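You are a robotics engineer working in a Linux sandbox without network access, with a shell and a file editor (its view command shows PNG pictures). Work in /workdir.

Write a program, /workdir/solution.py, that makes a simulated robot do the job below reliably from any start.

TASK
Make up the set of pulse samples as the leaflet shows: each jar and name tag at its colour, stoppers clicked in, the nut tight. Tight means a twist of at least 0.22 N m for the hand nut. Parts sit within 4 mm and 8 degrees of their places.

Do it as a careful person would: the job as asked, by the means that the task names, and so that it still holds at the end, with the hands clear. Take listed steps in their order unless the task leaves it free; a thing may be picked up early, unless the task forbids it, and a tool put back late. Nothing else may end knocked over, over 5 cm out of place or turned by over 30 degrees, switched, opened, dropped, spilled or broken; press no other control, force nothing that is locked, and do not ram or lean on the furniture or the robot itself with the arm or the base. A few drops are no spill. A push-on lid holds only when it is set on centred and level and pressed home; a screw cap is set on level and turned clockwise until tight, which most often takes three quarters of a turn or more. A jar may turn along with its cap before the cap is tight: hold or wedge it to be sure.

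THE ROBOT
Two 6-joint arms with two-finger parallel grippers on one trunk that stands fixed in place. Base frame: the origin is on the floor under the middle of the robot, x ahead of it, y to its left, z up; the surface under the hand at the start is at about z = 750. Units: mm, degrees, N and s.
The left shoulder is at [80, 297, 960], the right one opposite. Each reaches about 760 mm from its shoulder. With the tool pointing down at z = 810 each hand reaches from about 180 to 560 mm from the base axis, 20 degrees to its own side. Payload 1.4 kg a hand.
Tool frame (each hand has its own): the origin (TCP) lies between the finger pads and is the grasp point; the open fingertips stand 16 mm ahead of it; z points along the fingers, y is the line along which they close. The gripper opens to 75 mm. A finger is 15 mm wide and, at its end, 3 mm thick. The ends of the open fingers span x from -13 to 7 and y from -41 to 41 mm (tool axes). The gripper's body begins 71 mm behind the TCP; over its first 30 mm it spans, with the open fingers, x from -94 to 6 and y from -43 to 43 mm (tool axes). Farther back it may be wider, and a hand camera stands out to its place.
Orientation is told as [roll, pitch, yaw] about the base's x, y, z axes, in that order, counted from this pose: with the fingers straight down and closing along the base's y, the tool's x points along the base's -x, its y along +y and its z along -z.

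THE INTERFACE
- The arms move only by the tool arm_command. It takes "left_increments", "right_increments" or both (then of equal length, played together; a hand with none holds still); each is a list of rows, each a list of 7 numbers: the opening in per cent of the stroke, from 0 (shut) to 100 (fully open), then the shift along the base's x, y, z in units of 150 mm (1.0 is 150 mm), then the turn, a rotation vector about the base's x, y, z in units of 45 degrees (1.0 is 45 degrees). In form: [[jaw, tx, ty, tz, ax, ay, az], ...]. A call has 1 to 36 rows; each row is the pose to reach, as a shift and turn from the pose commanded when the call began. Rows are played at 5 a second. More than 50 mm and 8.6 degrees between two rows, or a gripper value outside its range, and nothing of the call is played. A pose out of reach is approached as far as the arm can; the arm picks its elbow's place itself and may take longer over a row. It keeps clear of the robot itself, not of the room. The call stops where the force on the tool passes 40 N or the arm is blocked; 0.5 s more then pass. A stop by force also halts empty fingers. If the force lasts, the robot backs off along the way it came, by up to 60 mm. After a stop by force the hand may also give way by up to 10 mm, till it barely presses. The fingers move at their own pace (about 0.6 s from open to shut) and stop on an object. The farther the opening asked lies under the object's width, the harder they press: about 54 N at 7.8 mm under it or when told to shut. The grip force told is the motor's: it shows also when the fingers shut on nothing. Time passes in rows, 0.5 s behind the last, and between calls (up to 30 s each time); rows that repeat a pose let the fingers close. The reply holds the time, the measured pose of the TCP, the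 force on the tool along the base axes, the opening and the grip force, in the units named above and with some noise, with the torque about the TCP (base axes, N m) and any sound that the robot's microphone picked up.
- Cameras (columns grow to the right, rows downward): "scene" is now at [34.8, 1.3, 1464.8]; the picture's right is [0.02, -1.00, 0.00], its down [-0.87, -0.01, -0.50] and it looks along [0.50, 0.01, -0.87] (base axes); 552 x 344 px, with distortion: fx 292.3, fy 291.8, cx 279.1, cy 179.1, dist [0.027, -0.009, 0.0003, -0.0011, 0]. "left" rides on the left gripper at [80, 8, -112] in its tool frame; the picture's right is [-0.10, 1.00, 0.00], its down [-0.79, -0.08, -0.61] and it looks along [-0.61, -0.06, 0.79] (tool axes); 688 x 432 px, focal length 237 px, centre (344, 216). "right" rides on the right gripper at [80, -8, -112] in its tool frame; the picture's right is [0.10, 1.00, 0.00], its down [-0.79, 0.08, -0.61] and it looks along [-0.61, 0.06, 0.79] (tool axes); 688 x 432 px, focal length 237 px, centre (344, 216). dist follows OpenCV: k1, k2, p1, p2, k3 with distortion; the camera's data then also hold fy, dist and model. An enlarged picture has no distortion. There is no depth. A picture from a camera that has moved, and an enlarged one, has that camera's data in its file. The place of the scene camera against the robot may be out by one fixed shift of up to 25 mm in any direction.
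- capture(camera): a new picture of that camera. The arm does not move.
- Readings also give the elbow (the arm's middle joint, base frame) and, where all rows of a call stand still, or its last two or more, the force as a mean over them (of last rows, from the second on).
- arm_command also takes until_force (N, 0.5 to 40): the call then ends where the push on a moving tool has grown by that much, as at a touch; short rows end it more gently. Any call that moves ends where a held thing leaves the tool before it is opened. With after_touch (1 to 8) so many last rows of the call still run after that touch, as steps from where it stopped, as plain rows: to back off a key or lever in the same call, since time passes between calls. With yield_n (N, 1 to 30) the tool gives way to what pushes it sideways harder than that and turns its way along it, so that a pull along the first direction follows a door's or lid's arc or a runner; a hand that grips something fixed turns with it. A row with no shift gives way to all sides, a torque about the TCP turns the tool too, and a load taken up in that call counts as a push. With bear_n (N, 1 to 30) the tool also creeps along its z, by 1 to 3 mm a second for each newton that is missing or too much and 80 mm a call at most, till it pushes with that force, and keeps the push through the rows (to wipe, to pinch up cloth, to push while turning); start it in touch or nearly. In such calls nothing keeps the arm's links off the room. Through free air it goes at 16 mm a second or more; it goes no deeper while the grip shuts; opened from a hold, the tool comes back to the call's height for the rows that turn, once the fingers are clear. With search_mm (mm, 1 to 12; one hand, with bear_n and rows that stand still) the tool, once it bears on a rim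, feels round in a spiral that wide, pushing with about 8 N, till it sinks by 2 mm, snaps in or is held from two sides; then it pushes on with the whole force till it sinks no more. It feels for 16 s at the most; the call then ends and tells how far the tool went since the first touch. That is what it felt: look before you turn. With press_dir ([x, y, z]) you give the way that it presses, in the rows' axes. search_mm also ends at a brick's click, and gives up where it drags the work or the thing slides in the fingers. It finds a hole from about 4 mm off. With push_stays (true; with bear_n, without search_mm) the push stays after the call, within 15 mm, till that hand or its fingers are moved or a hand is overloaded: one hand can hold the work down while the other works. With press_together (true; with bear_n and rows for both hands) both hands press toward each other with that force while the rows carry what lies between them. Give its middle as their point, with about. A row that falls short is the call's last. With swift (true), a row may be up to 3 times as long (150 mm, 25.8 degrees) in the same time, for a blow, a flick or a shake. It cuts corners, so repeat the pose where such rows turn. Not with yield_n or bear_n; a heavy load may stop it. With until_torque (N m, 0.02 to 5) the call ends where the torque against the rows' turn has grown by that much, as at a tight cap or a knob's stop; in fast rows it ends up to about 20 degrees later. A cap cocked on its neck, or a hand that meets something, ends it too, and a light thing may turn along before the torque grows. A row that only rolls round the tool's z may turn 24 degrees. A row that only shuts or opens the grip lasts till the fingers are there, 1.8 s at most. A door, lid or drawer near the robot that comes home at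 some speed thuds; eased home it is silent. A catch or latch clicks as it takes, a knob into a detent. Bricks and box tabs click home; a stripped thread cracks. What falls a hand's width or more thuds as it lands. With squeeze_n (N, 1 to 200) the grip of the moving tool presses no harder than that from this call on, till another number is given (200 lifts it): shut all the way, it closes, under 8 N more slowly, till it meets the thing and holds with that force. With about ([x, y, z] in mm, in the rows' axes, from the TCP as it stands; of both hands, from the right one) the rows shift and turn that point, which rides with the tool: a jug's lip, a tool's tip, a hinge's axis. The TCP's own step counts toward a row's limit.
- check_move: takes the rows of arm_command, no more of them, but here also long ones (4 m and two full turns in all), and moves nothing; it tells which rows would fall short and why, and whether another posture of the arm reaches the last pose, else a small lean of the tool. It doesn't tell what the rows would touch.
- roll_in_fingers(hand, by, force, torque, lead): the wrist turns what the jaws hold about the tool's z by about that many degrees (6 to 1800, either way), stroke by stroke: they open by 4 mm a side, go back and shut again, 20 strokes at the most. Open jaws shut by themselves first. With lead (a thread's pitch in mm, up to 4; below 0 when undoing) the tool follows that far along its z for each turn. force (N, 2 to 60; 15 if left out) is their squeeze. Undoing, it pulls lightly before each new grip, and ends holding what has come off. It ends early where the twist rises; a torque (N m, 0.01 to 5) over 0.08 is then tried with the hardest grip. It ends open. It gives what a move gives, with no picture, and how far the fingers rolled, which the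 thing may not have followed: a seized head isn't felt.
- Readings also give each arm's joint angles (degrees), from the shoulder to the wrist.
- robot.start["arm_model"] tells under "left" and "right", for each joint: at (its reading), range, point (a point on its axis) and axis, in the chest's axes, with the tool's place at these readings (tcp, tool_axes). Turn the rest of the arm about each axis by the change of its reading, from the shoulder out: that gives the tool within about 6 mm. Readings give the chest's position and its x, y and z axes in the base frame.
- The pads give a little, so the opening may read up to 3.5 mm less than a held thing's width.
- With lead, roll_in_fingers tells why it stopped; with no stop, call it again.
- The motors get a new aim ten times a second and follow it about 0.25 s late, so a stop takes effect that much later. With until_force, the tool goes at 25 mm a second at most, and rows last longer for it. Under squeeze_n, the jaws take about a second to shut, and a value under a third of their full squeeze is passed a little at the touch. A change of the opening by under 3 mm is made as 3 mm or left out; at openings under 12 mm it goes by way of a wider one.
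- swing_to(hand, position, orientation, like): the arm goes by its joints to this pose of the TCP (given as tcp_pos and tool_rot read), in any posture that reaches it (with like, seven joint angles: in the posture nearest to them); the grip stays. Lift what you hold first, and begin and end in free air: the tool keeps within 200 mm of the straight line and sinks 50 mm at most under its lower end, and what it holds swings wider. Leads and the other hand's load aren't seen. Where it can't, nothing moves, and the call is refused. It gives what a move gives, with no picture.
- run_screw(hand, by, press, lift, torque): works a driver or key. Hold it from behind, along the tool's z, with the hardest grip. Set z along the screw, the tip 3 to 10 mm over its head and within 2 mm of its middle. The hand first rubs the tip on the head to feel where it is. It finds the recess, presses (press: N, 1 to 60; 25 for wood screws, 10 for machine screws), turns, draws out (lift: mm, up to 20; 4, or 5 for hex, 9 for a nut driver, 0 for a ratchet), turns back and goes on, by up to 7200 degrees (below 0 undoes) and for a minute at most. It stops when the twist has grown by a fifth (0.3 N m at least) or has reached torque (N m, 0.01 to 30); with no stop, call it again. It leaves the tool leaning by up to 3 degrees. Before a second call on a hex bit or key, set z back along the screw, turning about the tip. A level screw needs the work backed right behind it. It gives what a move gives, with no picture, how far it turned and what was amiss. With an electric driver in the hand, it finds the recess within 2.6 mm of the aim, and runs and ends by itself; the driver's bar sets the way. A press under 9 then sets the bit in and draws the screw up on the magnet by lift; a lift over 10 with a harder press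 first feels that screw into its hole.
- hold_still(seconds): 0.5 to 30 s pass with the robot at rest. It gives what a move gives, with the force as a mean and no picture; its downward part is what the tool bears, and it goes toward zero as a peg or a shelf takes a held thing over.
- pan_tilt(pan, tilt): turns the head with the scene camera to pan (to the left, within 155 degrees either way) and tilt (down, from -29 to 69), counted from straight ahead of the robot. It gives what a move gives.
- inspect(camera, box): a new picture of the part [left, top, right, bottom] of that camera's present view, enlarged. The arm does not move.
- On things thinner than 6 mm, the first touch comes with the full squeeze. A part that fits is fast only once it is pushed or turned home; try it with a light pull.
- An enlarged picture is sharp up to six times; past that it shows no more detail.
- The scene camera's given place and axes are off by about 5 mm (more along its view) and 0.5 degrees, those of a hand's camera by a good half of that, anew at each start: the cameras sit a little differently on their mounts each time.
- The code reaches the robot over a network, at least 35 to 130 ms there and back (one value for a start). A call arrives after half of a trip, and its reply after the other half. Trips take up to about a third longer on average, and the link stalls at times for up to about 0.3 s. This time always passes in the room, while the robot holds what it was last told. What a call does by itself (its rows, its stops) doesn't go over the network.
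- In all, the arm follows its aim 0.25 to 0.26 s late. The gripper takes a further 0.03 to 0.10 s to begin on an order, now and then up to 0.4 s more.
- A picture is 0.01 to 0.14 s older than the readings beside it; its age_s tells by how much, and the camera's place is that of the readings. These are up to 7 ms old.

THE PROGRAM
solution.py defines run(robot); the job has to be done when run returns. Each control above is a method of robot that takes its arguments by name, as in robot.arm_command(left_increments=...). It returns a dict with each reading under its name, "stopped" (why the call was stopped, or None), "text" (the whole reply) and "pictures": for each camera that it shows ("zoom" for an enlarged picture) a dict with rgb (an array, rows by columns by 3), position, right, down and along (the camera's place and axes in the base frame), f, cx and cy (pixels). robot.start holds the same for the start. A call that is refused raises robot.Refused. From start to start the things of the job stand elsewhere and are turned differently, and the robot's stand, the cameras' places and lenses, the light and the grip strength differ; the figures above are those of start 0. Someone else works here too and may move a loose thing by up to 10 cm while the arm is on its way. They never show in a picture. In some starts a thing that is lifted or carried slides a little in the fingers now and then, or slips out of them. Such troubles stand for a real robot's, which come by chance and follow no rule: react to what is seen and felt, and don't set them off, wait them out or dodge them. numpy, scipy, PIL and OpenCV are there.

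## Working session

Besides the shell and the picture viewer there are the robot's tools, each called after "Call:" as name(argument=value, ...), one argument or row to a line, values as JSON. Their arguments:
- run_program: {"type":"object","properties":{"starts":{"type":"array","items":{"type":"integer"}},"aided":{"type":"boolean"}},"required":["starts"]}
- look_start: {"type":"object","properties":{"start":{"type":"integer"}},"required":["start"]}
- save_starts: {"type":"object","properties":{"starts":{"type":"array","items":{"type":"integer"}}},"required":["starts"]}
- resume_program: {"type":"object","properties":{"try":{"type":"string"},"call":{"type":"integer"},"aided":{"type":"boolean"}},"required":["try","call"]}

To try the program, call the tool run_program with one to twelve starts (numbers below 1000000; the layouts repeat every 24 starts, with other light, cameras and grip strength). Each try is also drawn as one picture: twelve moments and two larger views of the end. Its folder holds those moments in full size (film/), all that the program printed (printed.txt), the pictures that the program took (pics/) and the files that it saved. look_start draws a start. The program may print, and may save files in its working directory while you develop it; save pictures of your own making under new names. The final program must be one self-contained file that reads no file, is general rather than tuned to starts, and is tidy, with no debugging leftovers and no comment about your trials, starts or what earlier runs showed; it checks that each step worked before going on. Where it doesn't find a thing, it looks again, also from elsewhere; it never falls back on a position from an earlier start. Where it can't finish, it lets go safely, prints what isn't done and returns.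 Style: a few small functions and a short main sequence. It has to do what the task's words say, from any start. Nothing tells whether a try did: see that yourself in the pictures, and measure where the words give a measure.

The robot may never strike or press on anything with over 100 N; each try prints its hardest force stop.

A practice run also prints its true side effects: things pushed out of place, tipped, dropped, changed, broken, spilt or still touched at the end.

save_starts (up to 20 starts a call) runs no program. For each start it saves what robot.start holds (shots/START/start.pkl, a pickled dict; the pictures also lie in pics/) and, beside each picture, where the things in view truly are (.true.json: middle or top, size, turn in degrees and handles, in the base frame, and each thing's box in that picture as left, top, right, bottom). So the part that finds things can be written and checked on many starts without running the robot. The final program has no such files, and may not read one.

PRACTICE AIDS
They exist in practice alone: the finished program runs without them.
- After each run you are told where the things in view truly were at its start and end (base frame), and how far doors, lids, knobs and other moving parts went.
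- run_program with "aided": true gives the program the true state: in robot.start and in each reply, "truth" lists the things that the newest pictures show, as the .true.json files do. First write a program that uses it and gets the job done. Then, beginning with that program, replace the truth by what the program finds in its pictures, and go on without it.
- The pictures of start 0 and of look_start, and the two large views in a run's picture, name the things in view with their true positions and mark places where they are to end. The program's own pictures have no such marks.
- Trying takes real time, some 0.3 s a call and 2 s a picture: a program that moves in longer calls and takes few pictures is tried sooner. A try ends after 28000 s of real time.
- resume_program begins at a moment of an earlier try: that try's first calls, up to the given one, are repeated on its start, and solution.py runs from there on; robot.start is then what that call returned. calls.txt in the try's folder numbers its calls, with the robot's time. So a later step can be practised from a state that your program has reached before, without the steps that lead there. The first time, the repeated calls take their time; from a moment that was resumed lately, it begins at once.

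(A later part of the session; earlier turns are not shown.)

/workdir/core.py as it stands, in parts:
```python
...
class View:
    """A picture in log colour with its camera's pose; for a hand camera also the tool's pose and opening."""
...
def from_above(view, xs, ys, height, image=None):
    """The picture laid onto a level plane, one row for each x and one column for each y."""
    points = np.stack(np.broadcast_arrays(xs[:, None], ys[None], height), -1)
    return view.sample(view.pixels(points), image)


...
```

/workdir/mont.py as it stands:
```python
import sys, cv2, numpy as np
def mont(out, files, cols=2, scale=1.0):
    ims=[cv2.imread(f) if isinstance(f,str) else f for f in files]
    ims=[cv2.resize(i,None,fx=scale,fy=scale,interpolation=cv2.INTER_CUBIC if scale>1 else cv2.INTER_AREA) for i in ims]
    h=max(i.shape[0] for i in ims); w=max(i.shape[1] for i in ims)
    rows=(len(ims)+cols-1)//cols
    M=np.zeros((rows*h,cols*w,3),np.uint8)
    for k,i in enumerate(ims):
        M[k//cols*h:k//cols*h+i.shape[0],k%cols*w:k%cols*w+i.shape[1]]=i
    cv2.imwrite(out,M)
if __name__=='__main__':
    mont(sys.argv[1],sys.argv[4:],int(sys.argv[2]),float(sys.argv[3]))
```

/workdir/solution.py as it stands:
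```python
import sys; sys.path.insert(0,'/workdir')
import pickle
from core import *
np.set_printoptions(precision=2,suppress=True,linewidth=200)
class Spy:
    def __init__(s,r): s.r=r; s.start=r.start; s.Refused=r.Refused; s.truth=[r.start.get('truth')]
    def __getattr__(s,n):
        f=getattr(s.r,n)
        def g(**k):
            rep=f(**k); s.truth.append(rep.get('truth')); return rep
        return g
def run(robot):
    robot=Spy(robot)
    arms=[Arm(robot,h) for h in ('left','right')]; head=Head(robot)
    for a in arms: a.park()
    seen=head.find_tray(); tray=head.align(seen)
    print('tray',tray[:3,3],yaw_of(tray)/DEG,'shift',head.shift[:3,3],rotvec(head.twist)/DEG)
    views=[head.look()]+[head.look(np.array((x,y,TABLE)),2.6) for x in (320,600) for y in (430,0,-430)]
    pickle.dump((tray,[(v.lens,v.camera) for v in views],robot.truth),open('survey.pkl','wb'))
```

Call:
run_program(
  starts=[36,37,38,39,40,41,42,43,44,45,46,47],
  aided=true,
)

```text
start 36: the program ran to its end; ended at 4 s after 11 calls; force stops 0; side effects: none; picture: runs/011_start36/film.png
truly, at the start (base frame, mm): black sample jar middle [575.0, 236.0, 781.0], turned 173.0 degrees; black name tag middle [550.0, -16.0, 772.0], turned -88.0 degrees; red sample jar middle [411.0, 202.0, 781.0], turned 174.0 degrees; red name tag middle [549.0, -243.0, 772.0], turned -92.0 degrees; green sample jar middle [485.0, 250.0, 781.0], turned 167.0 degrees; green name tag middle [548.0, 50.0, 772.0], turned -88.0 degrees; yellow sample jar middle [443.0, 326.0, 781.0], turned -84.0 degrees; yellow name tag middle [546.0, 116.0, 772.0], turned -88.0 degrees; white sample jar middle [311.0, 187.0, 781.0], turned 116.0 degrees; white name tag middle [555.0,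 -111.0, 772.0], turned -92.0 degrees; orange sample jar middle [267.0, 376.0, 781.0], turned 31.0 degrees; orange name tag middle [552.0, -177.0, 772.0], turned -92.0 degrees; keeper bar middle [620.0, -74.0, 769.0], turned -89.0 degrees; small stopper middle [211.0, -382.0, 765.0], turned 69.0 degrees; small stopper middle [302.0, -479.0, 765.0], turned -46.0 degrees; small stopper middle [342.0, -354.0, 765.0], turned -29.0 degrees
truly, at the end (base frame, mm): black sample jar middle [575.0, 236.0, 781.0], turned 173.0 degrees; black name tag middle [550.0, -16.0, 772.0], turned -88.0 degrees; red sample jar middle [411.0, 202.0, 781.0], turned 174.0 degrees; red name tag middle [549.0, -243.0, 772.0], turned -92.0 degrees; green sample jar middle [485.0, 250.0, 781.0], turned 167.0 degrees; green name tag middle [548.0, 50.0, 772.0], turned -88.0 degrees; yellow sample jar middle [443.0, 326.0, 781.0], turned -84.0 degrees; yellow name tag middle [546.0, 116.0, 772.0], turned -88.0 degrees; white sample jar middle [311.0, 187.0, 781.0], turned 116.0 degrees; white name tag middle [555.0, -111.0, 772.0], turned -92.0 degrees; orange sample jar middle [267.0, 376.0, 781.0], turned 31.0 degrees; orange name tag middle [552.0, -177.0, 772.0], turned -92.0 degrees; keeper bar middle [620.0, -74.0, 769.0], turned -89.0 degrees; small stopper middle [211.0, -382.0, 765.0], turned 69.0 degrees; small stopper middle [302.0, -479.0, 765.0], turned -46.0 degrees; small stopper middle [342.0, -354.0, 765.0], turned -29.0 degrees
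tray [466.96 -79.53 769.5 ] -0.28951785743740577 shift [ 7.2  -1.03 -2.51] [-0.6  -0.05  0.02]

start 37: the program ran to its end; ended at 4 s after 11 calls; force stops 0; side effects: none; picture: runs/011_start37/film.png
truly, at the start (base frame, mm): black sample jar middle [527.0, 325.0, 781.0], turned 172.0 degrees; black name tag middle [538.0, 0.0, 772.0], turned -89.0 degrees; red sample jar middle [312.0, 218.0, 781.0], turned -158.0 degrees; red name tag middle [543.0, -300.0, 772.0], turned -85.0 degrees; green sample jar middle [504.0, 221.0, 781.0], turned 154.0 degrees; green name tag middle [537.0, 66.0, 772.0], turned -89.0 degrees; yellow sample jar middle [455.0, 452.0, 781.0], turned -176.0 degrees; yellow name tag middle [535.0, 132.0, 772.0], turned -89.0 degrees; white sample jar middle [397.0, 217.0, 781.0], turned -174.0 degrees; white name tag middle [531.0, -169.0, 772.0], turned -85.0 degrees; orange sample jar middle [349.0, 350.0, 781.0], turned -18.0 degrees; orange name tag middle [537.0, -234.0, 772.0], turned -85.0 degrees; keeper bar middle [610.0, -182.0, 769.0], turned -88.0 degrees; small stopper middle [283.0, -362.0, 765.0], turned 177.0 degrees; small stopper middle [303.0, -464.0, 765.0], turned 176.0 degrees; small stopper middle [397.0, -428.0, 765.0], turned 170.0 degrees
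truly, at the end (base frame, mm): black sample jar middle [527.0, 325.0, 781.0], turned 172.0 degrees; black name tag middle [538.0, 0.0, 772.0], turned -89.0 degrees; red sample jar middle [312.0, 218.0, 781.0], turned -158.0 degrees; red name tag middle [543.0, -300.0, 772.0], turned -85.0 degrees; green sample jar middle [504.0, 221.0, 781.0], turned 154.0 degrees; green name tag middle [537.0, 66.0, 772.0], turned -89.0 degrees; yellow sample jar middle [455.0, 452.0, 781.0], turned -176.0 degrees; yellow name tag middle [535.0, 132.0, 772.0], turned -89.0 degrees; white sample jar middle [397.0, 217.0, 781.0], turned -174.0 degrees; white name tag middle [531.0, -169.0, 772.0], turned -85.0 degrees; orange sample jar middle [349.0, 350.0, 781.0], turned -18.0 degrees; orange name tag middle [537.0, -234.0, 772.0], turned -85.0 degrees; keeper bar middle [610.0, -182.0, 769.0], turned -88.0 degrees; small stopper middle [283.0, -362.0, 765.0], turned 177.0 degrees; small stopper middle [303.0, -464.0, 765.0], turned 176.0 degrees; small stopper middle [397.0, -428.0, 765.0], turned 170.0 degrees
tray [456.97 -77.47 769.5 ] -0.4458233584293199 shift [-0.45  1.22 -7.06] [ 0.03  0.1  -0.04]

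start 38: the program ran to its end; ended at 4 s after 11 calls; force stops 0; side effects: none; picture: runs/011_start38/film.png
truly, at the start (base frame, mm): black sample jar middle [523.0, 353.0, 781.0], turned 178.0 degrees; black name tag middle [553.0, 35.0, 772.0], turned -85.0 degrees; red sample jar middle [401.0, 264.0, 781.0], turned 145.0 degrees; red name tag middle [533.0, -248.0, 772.0], turned -98.0 degrees; green sample jar middle [572.0, 283.0, 781.0], turned 166.0 degrees; green name tag middle [548.0, 101.0, 772.0], turned -85.0 degrees; yellow sample jar middle [604.0, 495.0, 781.0], turned 165.0 degrees; yellow name tag middle [543.0, 166.0, 772.0], turned -85.0 degrees; white sample jar middle [281.0, 294.0, 781.0], turned 68.0 degrees; white name tag middle [552.0, -117.0, 772.0], turned -98.0 degrees; orange sample jar middle [376.0, 336.0, 781.0], turned -178.0 degrees; orange name tag middle [543.0, -183.0, 772.0], turned -98.0 degrees; keeper bar middle [619.0, 3.0, 769.0], turned -90.0 degrees; small stopper middle [330.0, -325.0, 765.0], turned 122.0 degrees; small stopper middle [304.0, -521.0, 765.0], turned -43.0 degrees; small stopper middle [441.0, -317.0, 765.0], turned -25.0 degrees
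truly, at the end (base frame, mm): black sample jar middle [523.0, 353.0, 781.0], turned 178.0 degrees; black name tag middle [553.0, 35.0, 772.0], turned -85.0 degrees; red sample jar middle [401.0, 264.0, 781.0], turned 145.0 degrees; red name tag middle [533.0, -248.0, 772.0], turned -98.0 degrees; green sample jar middle [572.0, 283.0, 781.0], turned 166.0 degrees; green name tag middle [548.0, 101.0, 772.0], turned -85.0 degrees; yellow sample jar middle [604.0, 495.0, 781.0], turned 165.0 degrees; yellow name tag middle [543.0, 166.0, 772.0], turned -85.0 degrees; white sample jar middle [281.0, 294.0, 781.0], turned 68.0 degrees; white name tag middle [552.0, -117.0, 772.0], turned -98.0 degrees; orange sample jar middle [376.0, 336.0, 781.0], turned -178.0 degrees; orange name tag middle [543.0, -183.0, 772.0], turned -98.0 degrees; keeper bar middle [619.0, 3.0, 769.0], turned -90.0 degrees; small stopper middle [330.0, -325.0, 765.0], turned 122.0 degrees; small stopper middle [304.0, -521.0, 765.0], turned -43.0 degrees; small stopper middle [441.0, -317.0, 765.0], turned -25.0 degrees
tray [464.17  -4.8  769.5 ] 0.4863437566449785 shift [  1.64   0.31 -20.26] [-0.13  0.05 -0.03]

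start 39: the program ran to its end; ended at 4 s after 11 calls; force stops 0; side effects: none; picture: runs/011_start39/film.png
truly, at the start (base frame, mm): black sample jar middle [461.0, 537.0, 781.0], turned -68.0 degrees; black name tag middle [533.0, 173.0, 772.0], turned -91.0 degrees; red sample jar middle [320.0, 439.0, 781.0], turned 31.0 degrees; red name tag middle [556.0, -60.0, 772.0], turned -92.0 degrees; green sample jar middle [607.0, 413.0, 781.0], turned 155.0 degrees; green name tag middle [534.0, 239.0, 772.0], turned -91.0 degrees; yellow sample jar middle [541.0, 576.0, 781.0], turned 10.0 degrees; yellow name tag middle [535.0, 305.0, 772.0], turned -91.0 degrees; white sample jar middle [261.0, 533.0, 781.0], turned 112.0 degrees; white name tag middle [560.0, 72.0, 772.0], turned -92.0 degrees; orange sample jar middle [357.0, 661.0, 781.0], turned 157.0 degrees; orange name tag middle [558.0, 6.0, 772.0], turned -92.0 degrees; keeper bar middle [619.0, 130.0, 769.0], turned -90.0 degrees; small stopper middle [349.0, -118.0, 765.0], turned -33.0 degrees; small stopper middle [288.0, -275.0, 765.0], turned -147.0 degrees; small stopper middle [416.0, -223.0, 765.0], turned -91.0 degrees
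truly, at the end (base frame, mm): black sample jar middle [461.0, 537.0, 781.0], turned -68.0 degrees; black name tag middle [533.0, 173.0, 772.0], turned -91.0 degrees; red sample jar middle [320.0, 439.0, 781.0], turned 31.0 degrees; red name tag middle [556.0, -60.0, 772.0], turned -92.0 degrees; green sample jar middle [607.0, 413.0, 781.0], turned 155.0 degrees; green name tag middle [534.0, 239.0, 772.0], turned -91.0 degrees; yellow sample jar middle [541.0, 576.0, 781.0], turned 10.0 degrees; yellow name tag middle [535.0, 305.0, 772.0], turned -91.0 degrees; white sample jar middle [261.0, 533.0, 781.0], turned 112.0 degrees; white name tag middle [560.0, 72.0, 772.0], turned -92.0 degrees; orange sample jar middle [357.0, 661.0, 781.0], turned 157.0 degrees; orange name tag middle [558.0, 6.0, 772.0], turned -92.0 degrees; keeper bar middle [619.0, 130.0, 769.0], turned -90.0 degrees; small stopper middle [349.0, -118.0, 765.0], turned -33.0 degrees; small stopper middle [288.0, -275.0, 765.0], turned -147.0 degrees; small stopper middle [416.0, -223.0, 765.0], turned -91.0 degrees
tray [461.49 143.24 769.5 ] -0.12195559448440406 shift [ 1.86  2.34 -5.55] [-0.2   0.13 -0.07]

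start 40: the program ran to its end; ended at 5 s after 11 calls; force stops 0; side effects: none; picture: runs/011_start40/film.png
truly, at the start (base frame, mm): black sample jar middle [625.0, 388.0, 781.0], turned -158.0 degrees; black name tag middle [547.0, 82.0, 772.0], turned -89.0 degrees; red sample jar middle [270.0, 191.0, 781.0], turned -179.0 degrees; red name tag middle [548.0, -177.0, 772.0], turned -90.0 degrees; green sample jar middle [450.0, 352.0, 781.0], turned 145.0 degrees; green name tag middle [546.0, 148.0, 772.0], turned -89.0 degrees; yellow sample jar middle [553.0, 468.0, 781.0], turned 45.0 degrees; yellow name tag middle [545.0, 214.0, 772.0], turned -89.0 degrees; white sample jar middle [259.0, 317.0, 781.0], turned -62.0 degrees; white name tag middle [549.0, -45.0, 772.0], turned -90.0 degrees; orange sample jar middle [329.0, 461.0, 781.0], turned 61.0 degrees; orange name tag middle [548.0, -111.0, 772.0], turned -90.0 degrees; keeper bar middle [614.0, 44.0, 769.0], turned -90.0 degrees; small stopper middle [270.0, -205.0, 765.0], turned 125.0 degrees; small stopper middle [367.0, -331.0, 765.0], turned 130.0 degrees; small stopper middle [403.0, -260.0, 765.0], turned 113.0 degrees
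truly, at the end (base frame, mm): black sample jar middle [625.0, 388.0, 781.0], turned -158.0 degrees; black name tag middle [547.0, 82.0, 772.0], turned -89.0 degrees; red sample jar middle [270.0, 191.0, 781.0], turned -179.0 degrees; red name tag middle [548.0, -177.0, 772.0], turned -90.0 degrees; green sample jar middle [450.0, 352.0, 781.0], turned 145.0 degrees; green name tag middle [546.0, 148.0, 772.0], turned -89.0 degrees; yellow sample jar middle [553.0, 468.0, 781.0], turned 45.0 degrees; yellow name tag middle [545.0, 214.0, 772.0], turned -89.0 degrees; white sample jar middle [259.0, 317.0, 781.0], turned -62.0 degrees; white name tag middle [549.0, -45.0, 772.0], turned -90.0 degrees; orange sample jar middle [329.0, 461.0, 781.0], turned 61.0 degrees; orange name tag middle [548.0, -111.0, 772.0], turned -90.0 degrees; keeper bar middle [614.0, 44.0, 769.0], turned -90.0 degrees; small stopper middle [270.0, -205.0, 765.0], turned 125.0 degrees; small stopper middle [367.0, -331.0, 765.0], turned 130.0 degrees; small stopper middle [403.0, -260.0, 765.0], turned 113.0 degrees
tray [463.16  19.96 769.5 ] 0.07517501254430196 shift [  2.03  -2.8  -12.73] [-0.12 -0.24  0.11]

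start 41: the program ran to its end; ended at 4 s after 11 calls; force stops 0; side effects: none; picture: runs/011_start41/film.png
truly, at the start (base frame, mm): black sample jar middle [540.0, 369.0, 781.0], turned -179.0 degrees; black name tag middle [554.0, 36.0, 772.0], turned -84.0 degrees; red sample jar middle [274.0, 146.0, 781.0], turned 158.0 degrees; red name tag middle [539.0, -239.0, 772.0], turned -90.0 degrees; green sample jar middle [536.0, 265.0, 781.0], turned -69.0 degrees; green name tag middle [546.0, 102.0, 772.0], turned -84.0 degrees; yellow sample jar middle [380.0, 498.0, 781.0], turned 140.0 degrees; yellow name tag middle [539.0, 167.0, 772.0], turned -84.0 degrees; white sample jar middle [362.0, 291.0, 781.0], turned -168.0 degrees; white name tag middle [538.0, -107.0, 772.0], turned -90.0 degrees; orange sample jar middle [389.0, 418.0, 781.0], turned -76.0 degrees; orange name tag middle [539.0, -173.0, 772.0], turned -90.0 degrees; keeper bar middle [652.0, 6.0, 769.0], turned -94.0 degrees; small stopper middle [377.0, -309.0, 765.0], turned -37.0 degrees; small stopper middle [321.0, -432.0, 765.0], turned 179.0 degrees; small stopper middle [447.0, -350.0, 765.0], turned 85.0 degrees
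truly, at the end (base frame, mm): black sample jar middle [540.0, 369.0, 781.0], turned -179.0 degrees; black name tag middle [554.0, 36.0, 772.0], turned -84.0 degrees; red sample jar middle [274.0, 146.0, 781.0], turned 158.0 degrees; red name tag middle [539.0, -239.0, 772.0], turned -90.0 degrees; green sample jar middle [536.0, 265.0, 781.0], turned -69.0 degrees; green name tag middle [546.0, 102.0, 772.0], turned -84.0 degrees; yellow sample jar middle [380.0, 498.0, 781.0], turned 140.0 degrees; yellow name tag middle [539.0, 167.0, 772.0], turned -84.0 degrees; white sample jar middle [362.0, 291.0, 781.0], turned -168.0 degrees; white name tag middle [538.0, -107.0, 772.0], turned -90.0 degrees; orange sample jar middle [389.0, 418.0, 781.0], turned -76.0 degrees; orange name tag middle [539.0, -173.0, 772.0], turned -90.0 degrees; keeper bar middle [652.0, 6.0, 769.0], turned -94.0 degrees; small stopper middle [377.0, -309.0, 765.0], turned -37.0 degrees; small stopper middle [321.0, -432.0, 765.0], turned 179.0 degrees; small stopper middle [447.0, -350.0, 765.0], turned 85.0 degrees
tray [469.14 -18.47 769.5 ] -0.1691651650930489 shift [  2.47   3.87 -17.01] [-0.26  0.24 -0.16]

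start 42: the program ran to its end; ended at 3 s after 11 calls; force stops 0; side effects: none; picture: runs/011_start42/film.png
truly, at the start (base frame, mm): black sample jar middle [497.0, 335.0, 781.0], turned 177.0 degrees; black name tag middle [533.0, 83.0, 772.0], turned -93.0 degrees; red sample jar middle [242.0, 134.0, 781.0], turned 40.0 degrees; red name tag middle [540.0, -206.0, 772.0], turned -91.0 degrees; green sample jar middle [394.0, 258.0, 781.0], turned 0.0 degrees; green name tag middle [537.0, 149.0, 772.0], turned -93.0 degrees; yellow sample jar middle [529.0, 425.0, 781.0], turned -25.0 degrees; yellow name tag middle [541.0, 215.0, 772.0], turned -93.0 degrees; white sample jar middle [429.0, 328.0, 781.0], turned -175.0 degrees; white name tag middle [542.0, -74.0, 772.0], turned -91.0 degrees; orange sample jar middle [290.0, 296.0, 781.0], turned 83.0 degrees; orange name tag middle [541.0, -140.0, 772.0], turned -91.0 degrees; keeper bar middle [622.0, 9.0, 769.0], turned -91.0 degrees; small stopper middle [274.0, -316.0, 765.0], turned -12.0 degrees; small stopper middle [548.0, -453.0, 765.0], turned 16.0 degrees; small stopper middle [413.0, -414.0, 765.0], turned 154.0 degrees
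truly, at the end (base frame, mm): black sample jar middle [497.0, 335.0, 781.0], turned 177.0 degrees; black name tag middle [533.0, 83.0, 772.0], turned -93.0 degrees; red sample jar middle [242.0, 134.0, 781.0], turned 40.0 degrees; red name tag middle [540.0, -206.0, 772.0], turned -91.0 degrees; green sample jar middle [394.0, 258.0, 781.0], turned 0.0 degrees; green name tag middle [537.0, 149.0, 772.0], turned -93.0 degrees; yellow sample jar middle [529.0, 425.0, 781.0], turned -25.0 degrees; yellow name tag middle [541.0, 215.0, 772.0], turned -93.0 degrees; white sample jar middle [429.0, 328.0, 781.0], turned -175.0 degrees; white name tag middle [542.0, -74.0, 772.0], turned -91.0 degrees; orange sample jar middle [290.0, 296.0, 781.0], turned 83.0 degrees; orange name tag middle [541.0, -140.0, 772.0], turned -91.0 degrees; keeper bar middle [622.0, 9.0, 769.0], turned -91.0 degrees; small stopper middle [274.0, -316.0, 765.0], turned -12.0 degrees; small stopper middle [548.0, -453.0, 765.0], turned 16.0 degrees; small stopper middle [413.0, -414.0, 765.0], turned 154.0 degrees
tray [453.98 -13.89 769.5 ] 0.3458206546536823 shift [  0.44   4.12 -14.24] [-0.01  0.3  -0.18]

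start 43: the program ran to its end; ended at 5 s after 11 calls; force stops 0; side effects: none; picture: runs/011_start43/film.png
truly, at the start (base frame, mm): black sample jar middle [529.0, 431.0, 781.0], turned -168.0 degrees; black name tag middle [543.0, 84.0, 772.0], turned -92.0 degrees; red sample jar middle [312.0, 232.0, 781.0], turned 180.0 degrees; red name tag middle [549.0, -182.0, 772.0], turned -87.0 degrees; green sample jar middle [556.0, 336.0, 781.0], turned -163.0 degrees; green name tag middle [546.0, 150.0, 772.0], turned -92.0 degrees; yellow sample jar middle [516.0, 540.0, 781.0], turned -140.0 degrees; yellow name tag middle [548.0, 216.0, 772.0], turned -92.0 degrees; white sample jar middle [367.0, 308.0, 781.0], turned -101.0 degrees; white name tag middle [543.0, -50.0, 772.0], turned -87.0 degrees; orange sample jar middle [379.0, 394.0, 781.0], turned -180.0 degrees; orange name tag middle [546.0, -116.0, 772.0], turned -87.0 degrees; keeper bar middle [630.0, 34.0, 769.0], turned -85.0 degrees; small stopper middle [270.0, -176.0, 765.0], turned -9.0 degrees; small stopper middle [366.0, -301.0, 765.0], turned -21.0 degrees; small stopper middle [622.0, -254.0, 765.0], turned -27.0 degrees
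truly, at the end (base frame, mm): black sample jar middle [529.0, 431.0, 781.0], turned -168.0 degrees; black name tag middle [543.0, 84.0, 772.0], turned -92.0 degrees; red sample jar middle [312.0, 232.0, 781.0], turned 180.0 degrees; red name tag middle [549.0, -182.0, 772.0], turned -87.0 degrees; green sample jar middle [556.0, 336.0, 781.0], turned -163.0 degrees; green name tag middle [546.0, 150.0, 772.0], turned -92.0 degrees; yellow sample jar middle [516.0, 540.0, 781.0], turned -140.0 degrees; yellow name tag middle [548.0, 216.0, 772.0], turned -92.0 degrees; white sample jar middle [367.0, 308.0, 781.0], turned -101.0 degrees; white name tag middle [543.0, -50.0, 772.0], turned -87.0 degrees; orange sample jar middle [379.0, 394.0, 781.0], turned -180.0 degrees; orange name tag middle [546.0, -116.0, 772.0], turned -87.0 degrees; keeper bar middle [630.0, 34.0, 769.0], turned -85.0 degrees; small stopper middle [270.0, -176.0, 765.0], turned -9.0 degrees; small stopper middle [366.0, -301.0, 765.0], turned -21.0 degrees; small stopper middle [622.0, -254.0, 765.0], turned -27.0 degrees
tray [468.54  27.63 769.5 ] -0.5874383822530966 shift [ 1.65 -4.18 -3.02] [-0.13 -0.31  0.17]

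start 44: the program ran to its end; ended at 4 s after 11 calls; force stops 0; side effects: none; picture: runs/011_start44/film.png
truly, at the start (base frame, mm): black sample jar middle [495.0, 411.0, 781.0], turned -81.0 degrees; black name tag middle [533.0, 20.0, 772.0], turned -96.0 degrees; red sample jar middle [240.0, 204.0, 781.0], turned -76.0 degrees; red name tag middle [557.0, -249.0, 772.0], turned -84.0 degrees; green sample jar middle [386.0, 249.0, 781.0], turned 176.0 degrees; green name tag middle [540.0, 85.0, 772.0], turned -96.0 degrees; yellow sample jar middle [556.0, 509.0, 781.0], turned -139.0 degrees; yellow name tag middle [548.0, 151.0, 772.0], turned -96.0 degrees; white sample jar middle [475.0, 300.0, 781.0], turned 158.0 degrees; white name tag middle [543.0, -118.0, 772.0], turned -84.0 degrees; orange sample jar middle [302.0, 349.0, 781.0], turned 59.0 degrees; orange name tag middle [550.0, -184.0, 772.0], turned -84.0 degrees; keeper bar middle [632.0, -40.0, 769.0], turned -92.0 degrees; small stopper middle [439.0, -410.0, 765.0], turned -12.0 degrees; small stopper middle [430.0, -539.0, 765.0], turned 79.0 degrees; small stopper middle [406.0, -339.0, 765.0], turned 86.0 degrees
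truly, at the end (base frame, mm): black sample jar middle [495.0, 411.0, 781.0], turned -81.0 degrees; black name tag middle [533.0, 20.0, 772.0], turned -96.0 degrees; red sample jar middle [240.0, 204.0, 781.0], turned -76.0 degrees; red name tag middle [557.0, -249.0, 772.0], turned -84.0 degrees; green sample jar middle [386.0, 249.0, 781.0], turned 176.0 degrees; green name tag middle [540.0, 85.0, 772.0], turned -96.0 degrees; yellow sample jar middle [556.0, 509.0, 781.0], turned -139.0 degrees; yellow name tag middle [548.0, 151.0, 772.0], turned -96.0 degrees; white sample jar middle [475.0, 300.0, 781.0], turned 158.0 degrees; white name tag middle [543.0, -118.0, 772.0], turned -84.0 degrees; orange sample jar middle [302.0, 349.0, 781.0], turned 59.0 degrees; orange name tag middle [550.0, -184.0, 772.0], turned -84.0 degrees; keeper bar middle [632.0, -40.0, 769.0], turned -92.0 degrees; small stopper middle [439.0, -410.0, 765.0], turned -12.0 degrees; small stopper middle [430.0, -539.0, 765.0], turned 79.0 degrees; small stopper middle [406.0, -339.0, 765.0], turned 86.0 degrees
tray [466.46 -12.83 769.5 ] 0.15831354947504947 shift [ 6.18 -3.05 -7.6 ] [-0.53 -0.21  0.11]

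start 45: the program ran to its end; ended at 4 s after 11 calls; force stops 0; side effects: none; picture: runs/011_start45/film.png
truly, at the start (base frame, mm): black sample jar middle [530.0, 330.0, 781.0], turned 132.0 degrees; black name tag middle [557.0, -31.0, 772.0], turned -88.0 degrees; red sample jar middle [308.0, 272.0, 781.0], turned -17.0 degrees; red name tag middle [547.0, -257.0, 772.0], turned -89.0 degrees; green sample jar middle [380.0, 211.0, 781.0], turned 4.0 degrees; green name tag middle [555.0, 35.0, 772.0], turned -88.0 degrees; yellow sample jar middle [609.0, 402.0, 781.0], turned -60.0 degrees; yellow name tag middle [553.0, 101.0, 772.0], turned -88.0 degrees; white sample jar middle [452.0, 299.0, 781.0], turned -169.0 degrees; white name tag middle [546.0, -125.0, 772.0], turned -89.0 degrees; orange sample jar middle [423.0, 411.0, 781.0], turned -95.0 degrees; orange name tag middle [546.0, -191.0, 772.0], turned -89.0 degrees; keeper bar middle [620.0, -88.0, 769.0], turned -91.0 degrees; small stopper middle [544.0, -390.0, 765.0], turned -49.0 degrees; small stopper middle [301.0, -410.0, 765.0], turned -68.0 degrees; small stopper middle [418.0, -403.0, 765.0], turned 35.0 degrees
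truly, at the end (base frame, mm): black sample jar middle [530.0, 330.0, 781.0], turned 132.0 degrees; black name tag middle [557.0, -31.0, 772.0], turned -88.0 degrees; red sample jar middle [308.0, 272.0, 781.0], turned -17.0 degrees; red name tag middle [547.0, -257.0, 772.0], turned -89.0 degrees; green sample jar middle [380.0, 211.0, 781.0], turned 4.0 degrees; green name tag middle [555.0, 35.0, 772.0], turned -88.0 degrees; yellow sample jar middle [609.0, 402.0, 781.0], turned -60.0 degrees; yellow name tag middle [553.0, 101.0, 772.0], turned -88.0 degrees; white sample jar middle [452.0, 299.0, 781.0], turned -169.0 degrees; white name tag middle [546.0, -125.0, 772.0], turned -89.0 degrees; orange sample jar middle [423.0, 411.0, 781.0], turned -95.0 degrees; orange name tag middle [546.0, -191.0, 772.0], turned -89.0 degrees; keeper bar middle [620.0, -88.0, 769.0], turned -91.0 degrees; small stopper middle [544.0, -390.0, 765.0], turned -49.0 degrees; small stopper middle [301.0, -410.0, 765.0], turned -68.0 degrees; small stopper middle [418.0, -403.0, 765.0], turned 35.0 degrees
tray [443.25 -62.14 769.5 ] -0.3889028291920546 shift [  0.07   1.15 -12.69] [-0.    0.08 -0.05]

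start 46: the program ran to its end; ended at 4 s after 11 calls; force stops 0; side effects: none; picture: runs/011_start46/film.png
truly, at the start (base frame, mm): black sample jar middle [599.0, 353.0, 781.0], turned 162.0 degrees; black name tag middle [554.0, 136.0, 772.0], turned -86.0 degrees; red sample jar middle [359.0, 389.0, 781.0], turned -162.0 degrees; red name tag middle [543.0, -127.0, 772.0], turned -85.0 degrees; green sample jar middle [471.0, 348.0, 781.0], turned 172.0 degrees; green name tag middle [550.0, 202.0, 772.0], turned -86.0 degrees; yellow sample jar middle [513.0, 527.0, 781.0], turned -162.0 degrees; yellow name tag middle [546.0, 268.0, 772.0], turned -86.0 degrees; white sample jar middle [451.0, 431.0, 781.0], turned -115.0 degrees; white name tag middle [532.0, 5.0, 772.0], turned -85.0 degrees; orange sample jar middle [343.0, 506.0, 781.0], turned -154.0 degrees; orange name tag middle [538.0, -61.0, 772.0], turned -85.0 degrees; keeper bar middle [646.0, 96.0, 769.0], turned -86.0 degrees; small stopper middle [325.0, -262.0, 765.0], turned 41.0 degrees; small stopper middle [404.0, -279.0, 765.0], turned 168.0 degrees; small stopper middle [412.0, -203.0, 765.0], turned -120.0 degrees
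truly, at the end (base frame, mm): black sample jar middle [599.0, 353.0, 781.0], turned 162.0 degrees; black name tag middle [554.0, 136.0, 772.0], turned -86.0 degrees; red sample jar middle [359.0, 389.0, 781.0], turned -162.0 degrees; red name tag middle [543.0, -127.0, 772.0], turned -85.0 degrees; green sample jar middle [471.0, 348.0, 781.0], turned 172.0 degrees; green name tag middle [550.0, 202.0, 772.0], turned -86.0 degrees; yellow sample jar middle [513.0, 527.0, 781.0], turned -162.0 degrees; yellow name tag middle [546.0, 268.0, 772.0], turned -86.0 degrees; white sample jar middle [451.0, 431.0, 781.0], turned -115.0 degrees; white name tag middle [532.0, 5.0, 772.0], turned -85.0 degrees; orange sample jar middle [343.0, 506.0, 781.0], turned -154.0 degrees; orange name tag middle [538.0, -61.0, 772.0], turned -85.0 degrees; keeper bar middle [646.0, 96.0, 769.0], turned -86.0 degrees; small stopper middle [325.0, -262.0, 765.0], turned 41.0 degrees; small stopper middle [404.0, -279.0, 765.0], turned 168.0 degrees; small stopper middle [412.0, -203.0, 765.0], turned -120.0 degrees
tray [456.01  68.41 769.5 ] -0.2376949666976199 shift [ -1.79  -1.39 -16.09] [ 0.16 -0.08  0.05]

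start 47: the program ran to its end; ended at 5 s after 11 calls; force stops 0; side effects: none; picture: runs/011_start47/film.png
truly, at the start (base frame, mm): black name tag middle [549.0, 73.0, 772.0], turned -85.0 degrees; red sample jar middle [295.0, 348.0, 781.0], turned -138.0 degrees; red name tag middle [553.0, -173.0, 772.0], turned -83.0 degrees; green sample jar middle [508.0, 298.0, 781.0], turned -171.0 degrees; green name tag middle [544.0, 139.0, 772.0], turned -85.0 degrees; yellow sample jar middle [554.0, 515.0, 781.0], turned -152.0 degrees; yellow name tag middle [538.0, 205.0, 772.0], turned -85.0 degrees; white sample jar middle [414.0, 382.0, 781.0], turned -174.0 degrees; white name tag middle [536.0, -42.0, 772.0], turned -83.0 degrees; orange sample jar middle [413.0, 554.0, 781.0], turned 118.0 degrees; orange name tag middle [544.0, -107.0, 772.0], turned -83.0 degrees; keeper bar middle [619.0, 29.0, 769.0], turned -90.0 degrees; small stopper middle [351.0, -142.0, 765.0], turned 150.0 degrees; small stopper middle [302.0, -391.0, 765.0], turned 104.0 degrees; small stopper middle [409.0, -241.0, 765.0], turned 172.0 degrees; small stopper middle [365.0, -348.0, 765.0], turned 0.0 degrees
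truly, at the end (base frame, mm): black sample jar middle [521.0, 387.0, 781.0], turned 150.0 degrees; black name tag middle [549.0, 73.0, 772.0], turned -85.0 degrees; red sample jar middle [295.0, 348.0, 781.0], turned -138.0 degrees; red name tag middle [553.0, -173.0, 772.0], turned -83.0 degrees; green sample jar middle [508.0, 298.0, 781.0], turned -171.0 degrees; green name tag middle [544.0, 139.0, 772.0], turned -85.0 degrees; yellow sample jar middle [554.0, 515.0, 781.0], turned -152.0 degrees; yellow name tag middle [538.0, 205.0, 772.0], turned -85.0 degrees; white sample jar middle [414.0, 382.0, 781.0], turned -174.0 degrees; white name tag middle [536.0, -42.0, 772.0], turned -83.0 degrees; orange sample jar middle [413.0, 554.0, 781.0], turned 118.0 degrees; orange name tag middle [544.0, -107.0, 772.0], turned -83.0 degrees; keeper bar middle [619.0, 29.0, 769.0], turned -90.0 degrees; small stopper middle [351.0, -142.0, 765.0], turned 150.0 degrees; small stopper middle [302.0, -391.0, 765.0], turned 104.0 degrees; small stopper middle [409.0, -241.0, 765.0], turned 172.0 degrees
tray [455.13  22.91 769.5 ] 0.06589705646288321 shift [ 1.11 -2.71 -3.17] [-0.06 -0.21  0.11]
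```

```bash
cd /workdir && cat > tmp/data.py <<'EOF'
import sys,glob,pickle,cv2,numpy as np
sys.path.insert(0,'/workdir')
from core import *
from mont import mont
np.set_printoptions(precision=2,suppress=True,linewidth=200)
def load(n):
    f=glob.glob(f'/workdir/runs/01[01]_start{n}/survey.pkl')[0]
    tray,views,truth=pickle.load(open(f,'rb'))
    things={}
    for t in truth:
        if not t: continue
        for th in (t['things'] if isinstance(t,dict) else t):
            things[(th['name'],tuple(th['centre']))]=th
    return tray,[View(l,c) for l,c in views],list(things.values())
EOF
cat > tmp/a.py <<'EOF'
from data import *
ims=[]
for n in range(24,48):
    tray,views,th=load(n)
    if n<26: print(sorted(set(t['name'] for t in th)), [t for t in th if 'nut' in t['name'] or 'tray' in t['name']])
    xs=np.arange(820,150,-3.0); ys=np.arange(750,-700,-3.0)
    ims.append(from_above(views[0],xs,ys,765,views[0].lens['rgb'])[...,::-1].copy())
mont('/workdir/tmp/all.png',ims,4,1.0)
EOF
cd tmp && python3 a.py
```

```text
['black name tag', 'black sample jar', 'green name tag', 'green sample jar', 'keeper bar', 'orange name tag', 'orange sample jar', 'red name tag', 'red sample jar', 'small stopper', 'white name tag', 'white sample jar', 'yellow name tag', 'yellow sample jar'] []
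['black name tag', 'black sample jar', 'green name tag', 'green sample jar', 'keeper bar', 'orange name tag', 'orange sample jar', 'red name tag', 'red sample jar', 'small stopper', 'white name tag', 'white sample jar', 'yellow name tag', 'yellow sample jar'] []
```

View /workdir/tmp/all.png

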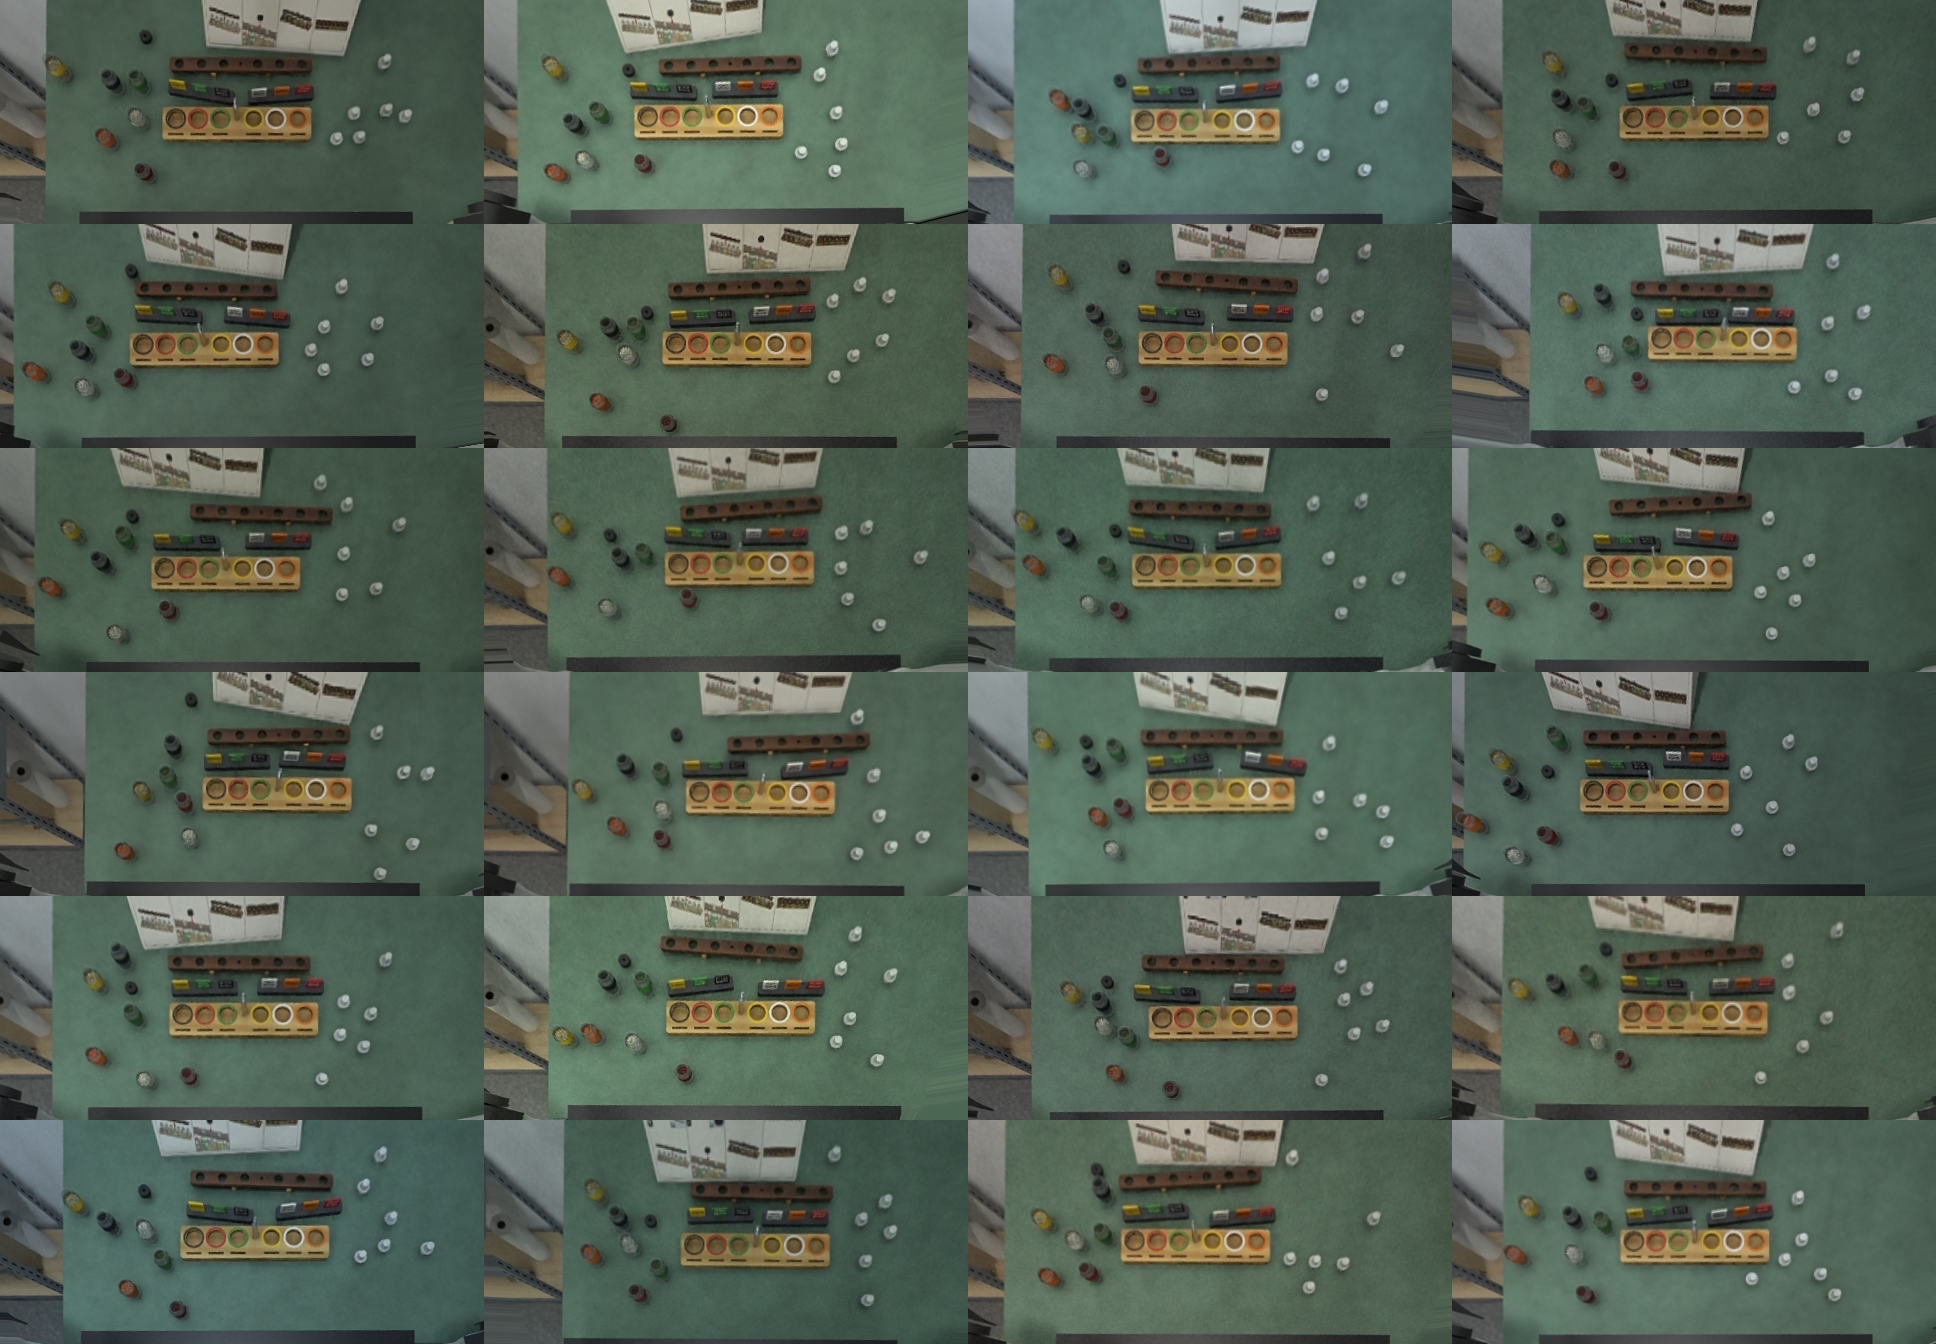

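```bash
cd /workdir
ls runs/008_start0/pics | head -80 | tr '\n' ' '; cd tmp; cat > a.py <<'EOF'
from data import *
L=pickle.load(open('/workdir/runs/008_start0/log.pkl','rb'))
print(type(L),len(L)); 
e=L[0]; print(type(e), e.keys() if isinstance(e,dict) else [type(x) for x in e])
EOF
python3 a.py; sed -n 1,80p ../runs/008_start0/solution.py
```

```text
000_left.json 000_left.png 000_right.json 000_right.png 000_scene.json 000_scene.png 005_left.json 005_left.png 006_zoom.json 006_zoom.png 011_left.json 011_left.png 012_zoom.json 012_zoom.png 013_zoom.json 013_zoom.png 018_left.json 018_left.png 019_zoom.json 019_zoom.png 020_zoom.json 020_zoom.png 021_zoom.json 021_zoom.png 026_left.json 026_left.png 027_zoom.json 027_zoom.png 028_zoom.json 028_zoom.png 029_zoom.json 029_zoom.png 034_left.json 034_left.png 035_zoom.json 035_zoom.png 036_zoom.json 036_zoom.png 037_zoom.json 037_zoom.png 042_left.json 042_left.png 043_zoom.json 043_zoom.png 044_zoom.json 044_zoom.png 049_left.json 049_left.png 050_zoom.json 050_zoom.png 051_zoom.json 051_zoom.png 058_right.json 058_right.png 059_zoom.json 059_zoom.png 064_right.json 064_right.png 065_zoom.json 065_zoom.png 066_zoom.json 066_zoom.png 071_right.json 071_right.png 072_zoom.json 072_zoom.png 073_zoom.json 073_zoom.png 074_zoom.json 074_zoom.png 080_zoom.json 080_zoom.png 084_zoom.json 084_zoom.png 087_zoom.json 087_zoom.png 091_zoom.json 091_zoom.png 094_zoom.json 094_zoom.png <class 'tuple'> 4
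<class 'list'> [<class 'tuple'>, <class 'tuple'>, <class 'tuple'>, <class 'tuple'>, <class 'tuple'>, <class 'tuple'>, <class 'tuple'>, <class 'tuple'>, <class 'tuple'>, <class 'tuple'>]
import sys; sys.path.insert(0,'/workdir')
import numpy as np, pickle
from vis import *
np.set_printoptions(precision=2,suppress=True,linewidth=200)
def aim(p,az,tilt,yaw=0):
    return pose(rv([0,0,np.radians(az)])@rv([0,-np.radians(tilt),0])@rv([0,0,np.radians(yaw)])@DOWN,p)
OFF={'left':[-1.2,.87,.38,2.3,-3.39,.17],'right':[0,.72,-.27,-2.84,.54,-3.22]}
def run(robot):
    log=[]; W=pose(np.eye(3),[457,29,768]); M=tray_model()
    views={'left':[([410,240,860],20,25,[(454,320,781)]),([390,250,900],20,0,[(454,320,781),(457,211,768)]),([420,170,830],-10,20,[(457,211,768),(411,211,768),(411,145,768)]),([400,100,850],-25,35,[(457,29,790),(457,29,850),(396,79,760)]),
      ([520,180,850],-10,25,[(557,203,772),(546,138,772),(621,200,774)]),([590,230,850],0,35,[(680,295,757),(621,200,774)]),([560,90,880],-20,25,[(621,18,774),(535,73,772)])],
      'right':[([380,-230,830],0,10,[(404,-270,765)]),([350,-220,820],0,45,[(404,-270,765),(408,-339,765)]),([400,-100,830],20,40,[(457,-87,768),(411,-87,768),(457,29,820)])]}
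    for h,sg in (('left',1),('right',-1)):
        K=Kin(robot.start,h); q=K.q0; off=np.radians(OFF[h]); X=inv(K.T0)@camT(robot.start['pictures'][h])
        C=pose(from_rpy([0,0,0]),[330,200*sg,930])
        r=robot.swing_to(hand=h,position=list(C[:3,3]),orientation=[0,0,0])
        for p,az,tilt,things in views[h]:
            for pp in (np.r_[p[:2],930],p):
                q,e=K.ik(aim(pp,az,tilt),q); B=K.fk(q-off)
                r=robot.arm_command(**{h+'_increments':rows_to(C,B,0,hold=6)}); C=B
            pic=robot.capture(camera=h)['pictures'][h]
            qq,_=K.ik(camT(pic)@inv(X),q); T0=inv(K.fk(qq+off)@X)@W
            T=T0; s=0
            if frames(pic,T0,M)[2].sum()>200: T1,s=coarse(pic,T0,M,4); T,res=fit(pic,T1,M,(8,6,4,3,2,2)); pic.pop('log')
            zs=[]
            for t in things:
                u=proj(pic,app(T@inv(W),np.array(t,float))); hw=85
                u=np.clip(u,[hw,hw*.63],[688-hw,432-hw*.63])
                zs.append(robot.inspect(camera=h,box=[int(v) for v in (u[0]-hw,u[1]-hw*.63,u[0]+hw,u[1]+hw*.63)])['pictures']['zoom'])
            log.append((h,pic,T,zs)); print(h,p,e,s,r['stopped'])
            q,e=K.ik(aim(np.r_[p[:2],930],az,tilt),q); B=K.fk(q-off)
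            r=robot.arm_command(**{h+'_increments':rows_to(C,B,0)}); C=B
        robot.swing_to(hand=h,position=[200,500*sg,1000],orientation=[0,0,sg*50])
    # the right gripper, shown to the scene camera and to the left camera
    grip=[]
    for rpy in ([0,0,0],[60,0,0],[0,-60,0],[0,0,90],[0,-30,90]):
        r=robot.swing_to(hand='right',position=[330,-100,1000],orientation=rpy)
        r=robot.arm_command(right_increments=[[60,0,0,0,0,0,0]]*5)
        u=proj(robot.start['pictures']['scene'],app(inv(camT(robot.start['pictures']['scene'])),app(rT(r,'right'),np.array([0,0,-60.]))))
        z=robot.inspect(camera='scene',box=[int(v) for v in (u[0]-110,u[1]-70,u[0]+110,u[1]+70)])['pictures']['zoom']
        grip.append(({k:v for k,v in r.items() if k!='pictures'},z))
    own=[]
    robot.swing_to(hand='right',position=[250,-300,950],orientation=[0,0,0])
    for jaw in (0,50,100):
        r=robot.arm_command(right_increments=[[jaw,0,0,0,0,0,0]]*6)
        own.append((r['right_width'],robot.inspect(camera='right',box=[150,150,540,400])['pictures']['zoom'],robot.inspect(camera='right',box=[258,165,430,273])['pictures']['zoom']))
    pickle.dump((log,grip,own,robot.start),open('log.pkl','wb'))
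```

```bash
cd /workdir/runs/008_start0/pics && python3 ../../../mont.py /workdir/tmp/m.png 3 0.85 006_zoom.png 012_zoom.png 027_zoom.png 035_zoom.png 036_zoom.png 043_zoom.png 050_zoom.png 051_zoom.png 059_zoom.png 065_zoom.png 034_left.png 049_left.png
```

```text
(no output)
```

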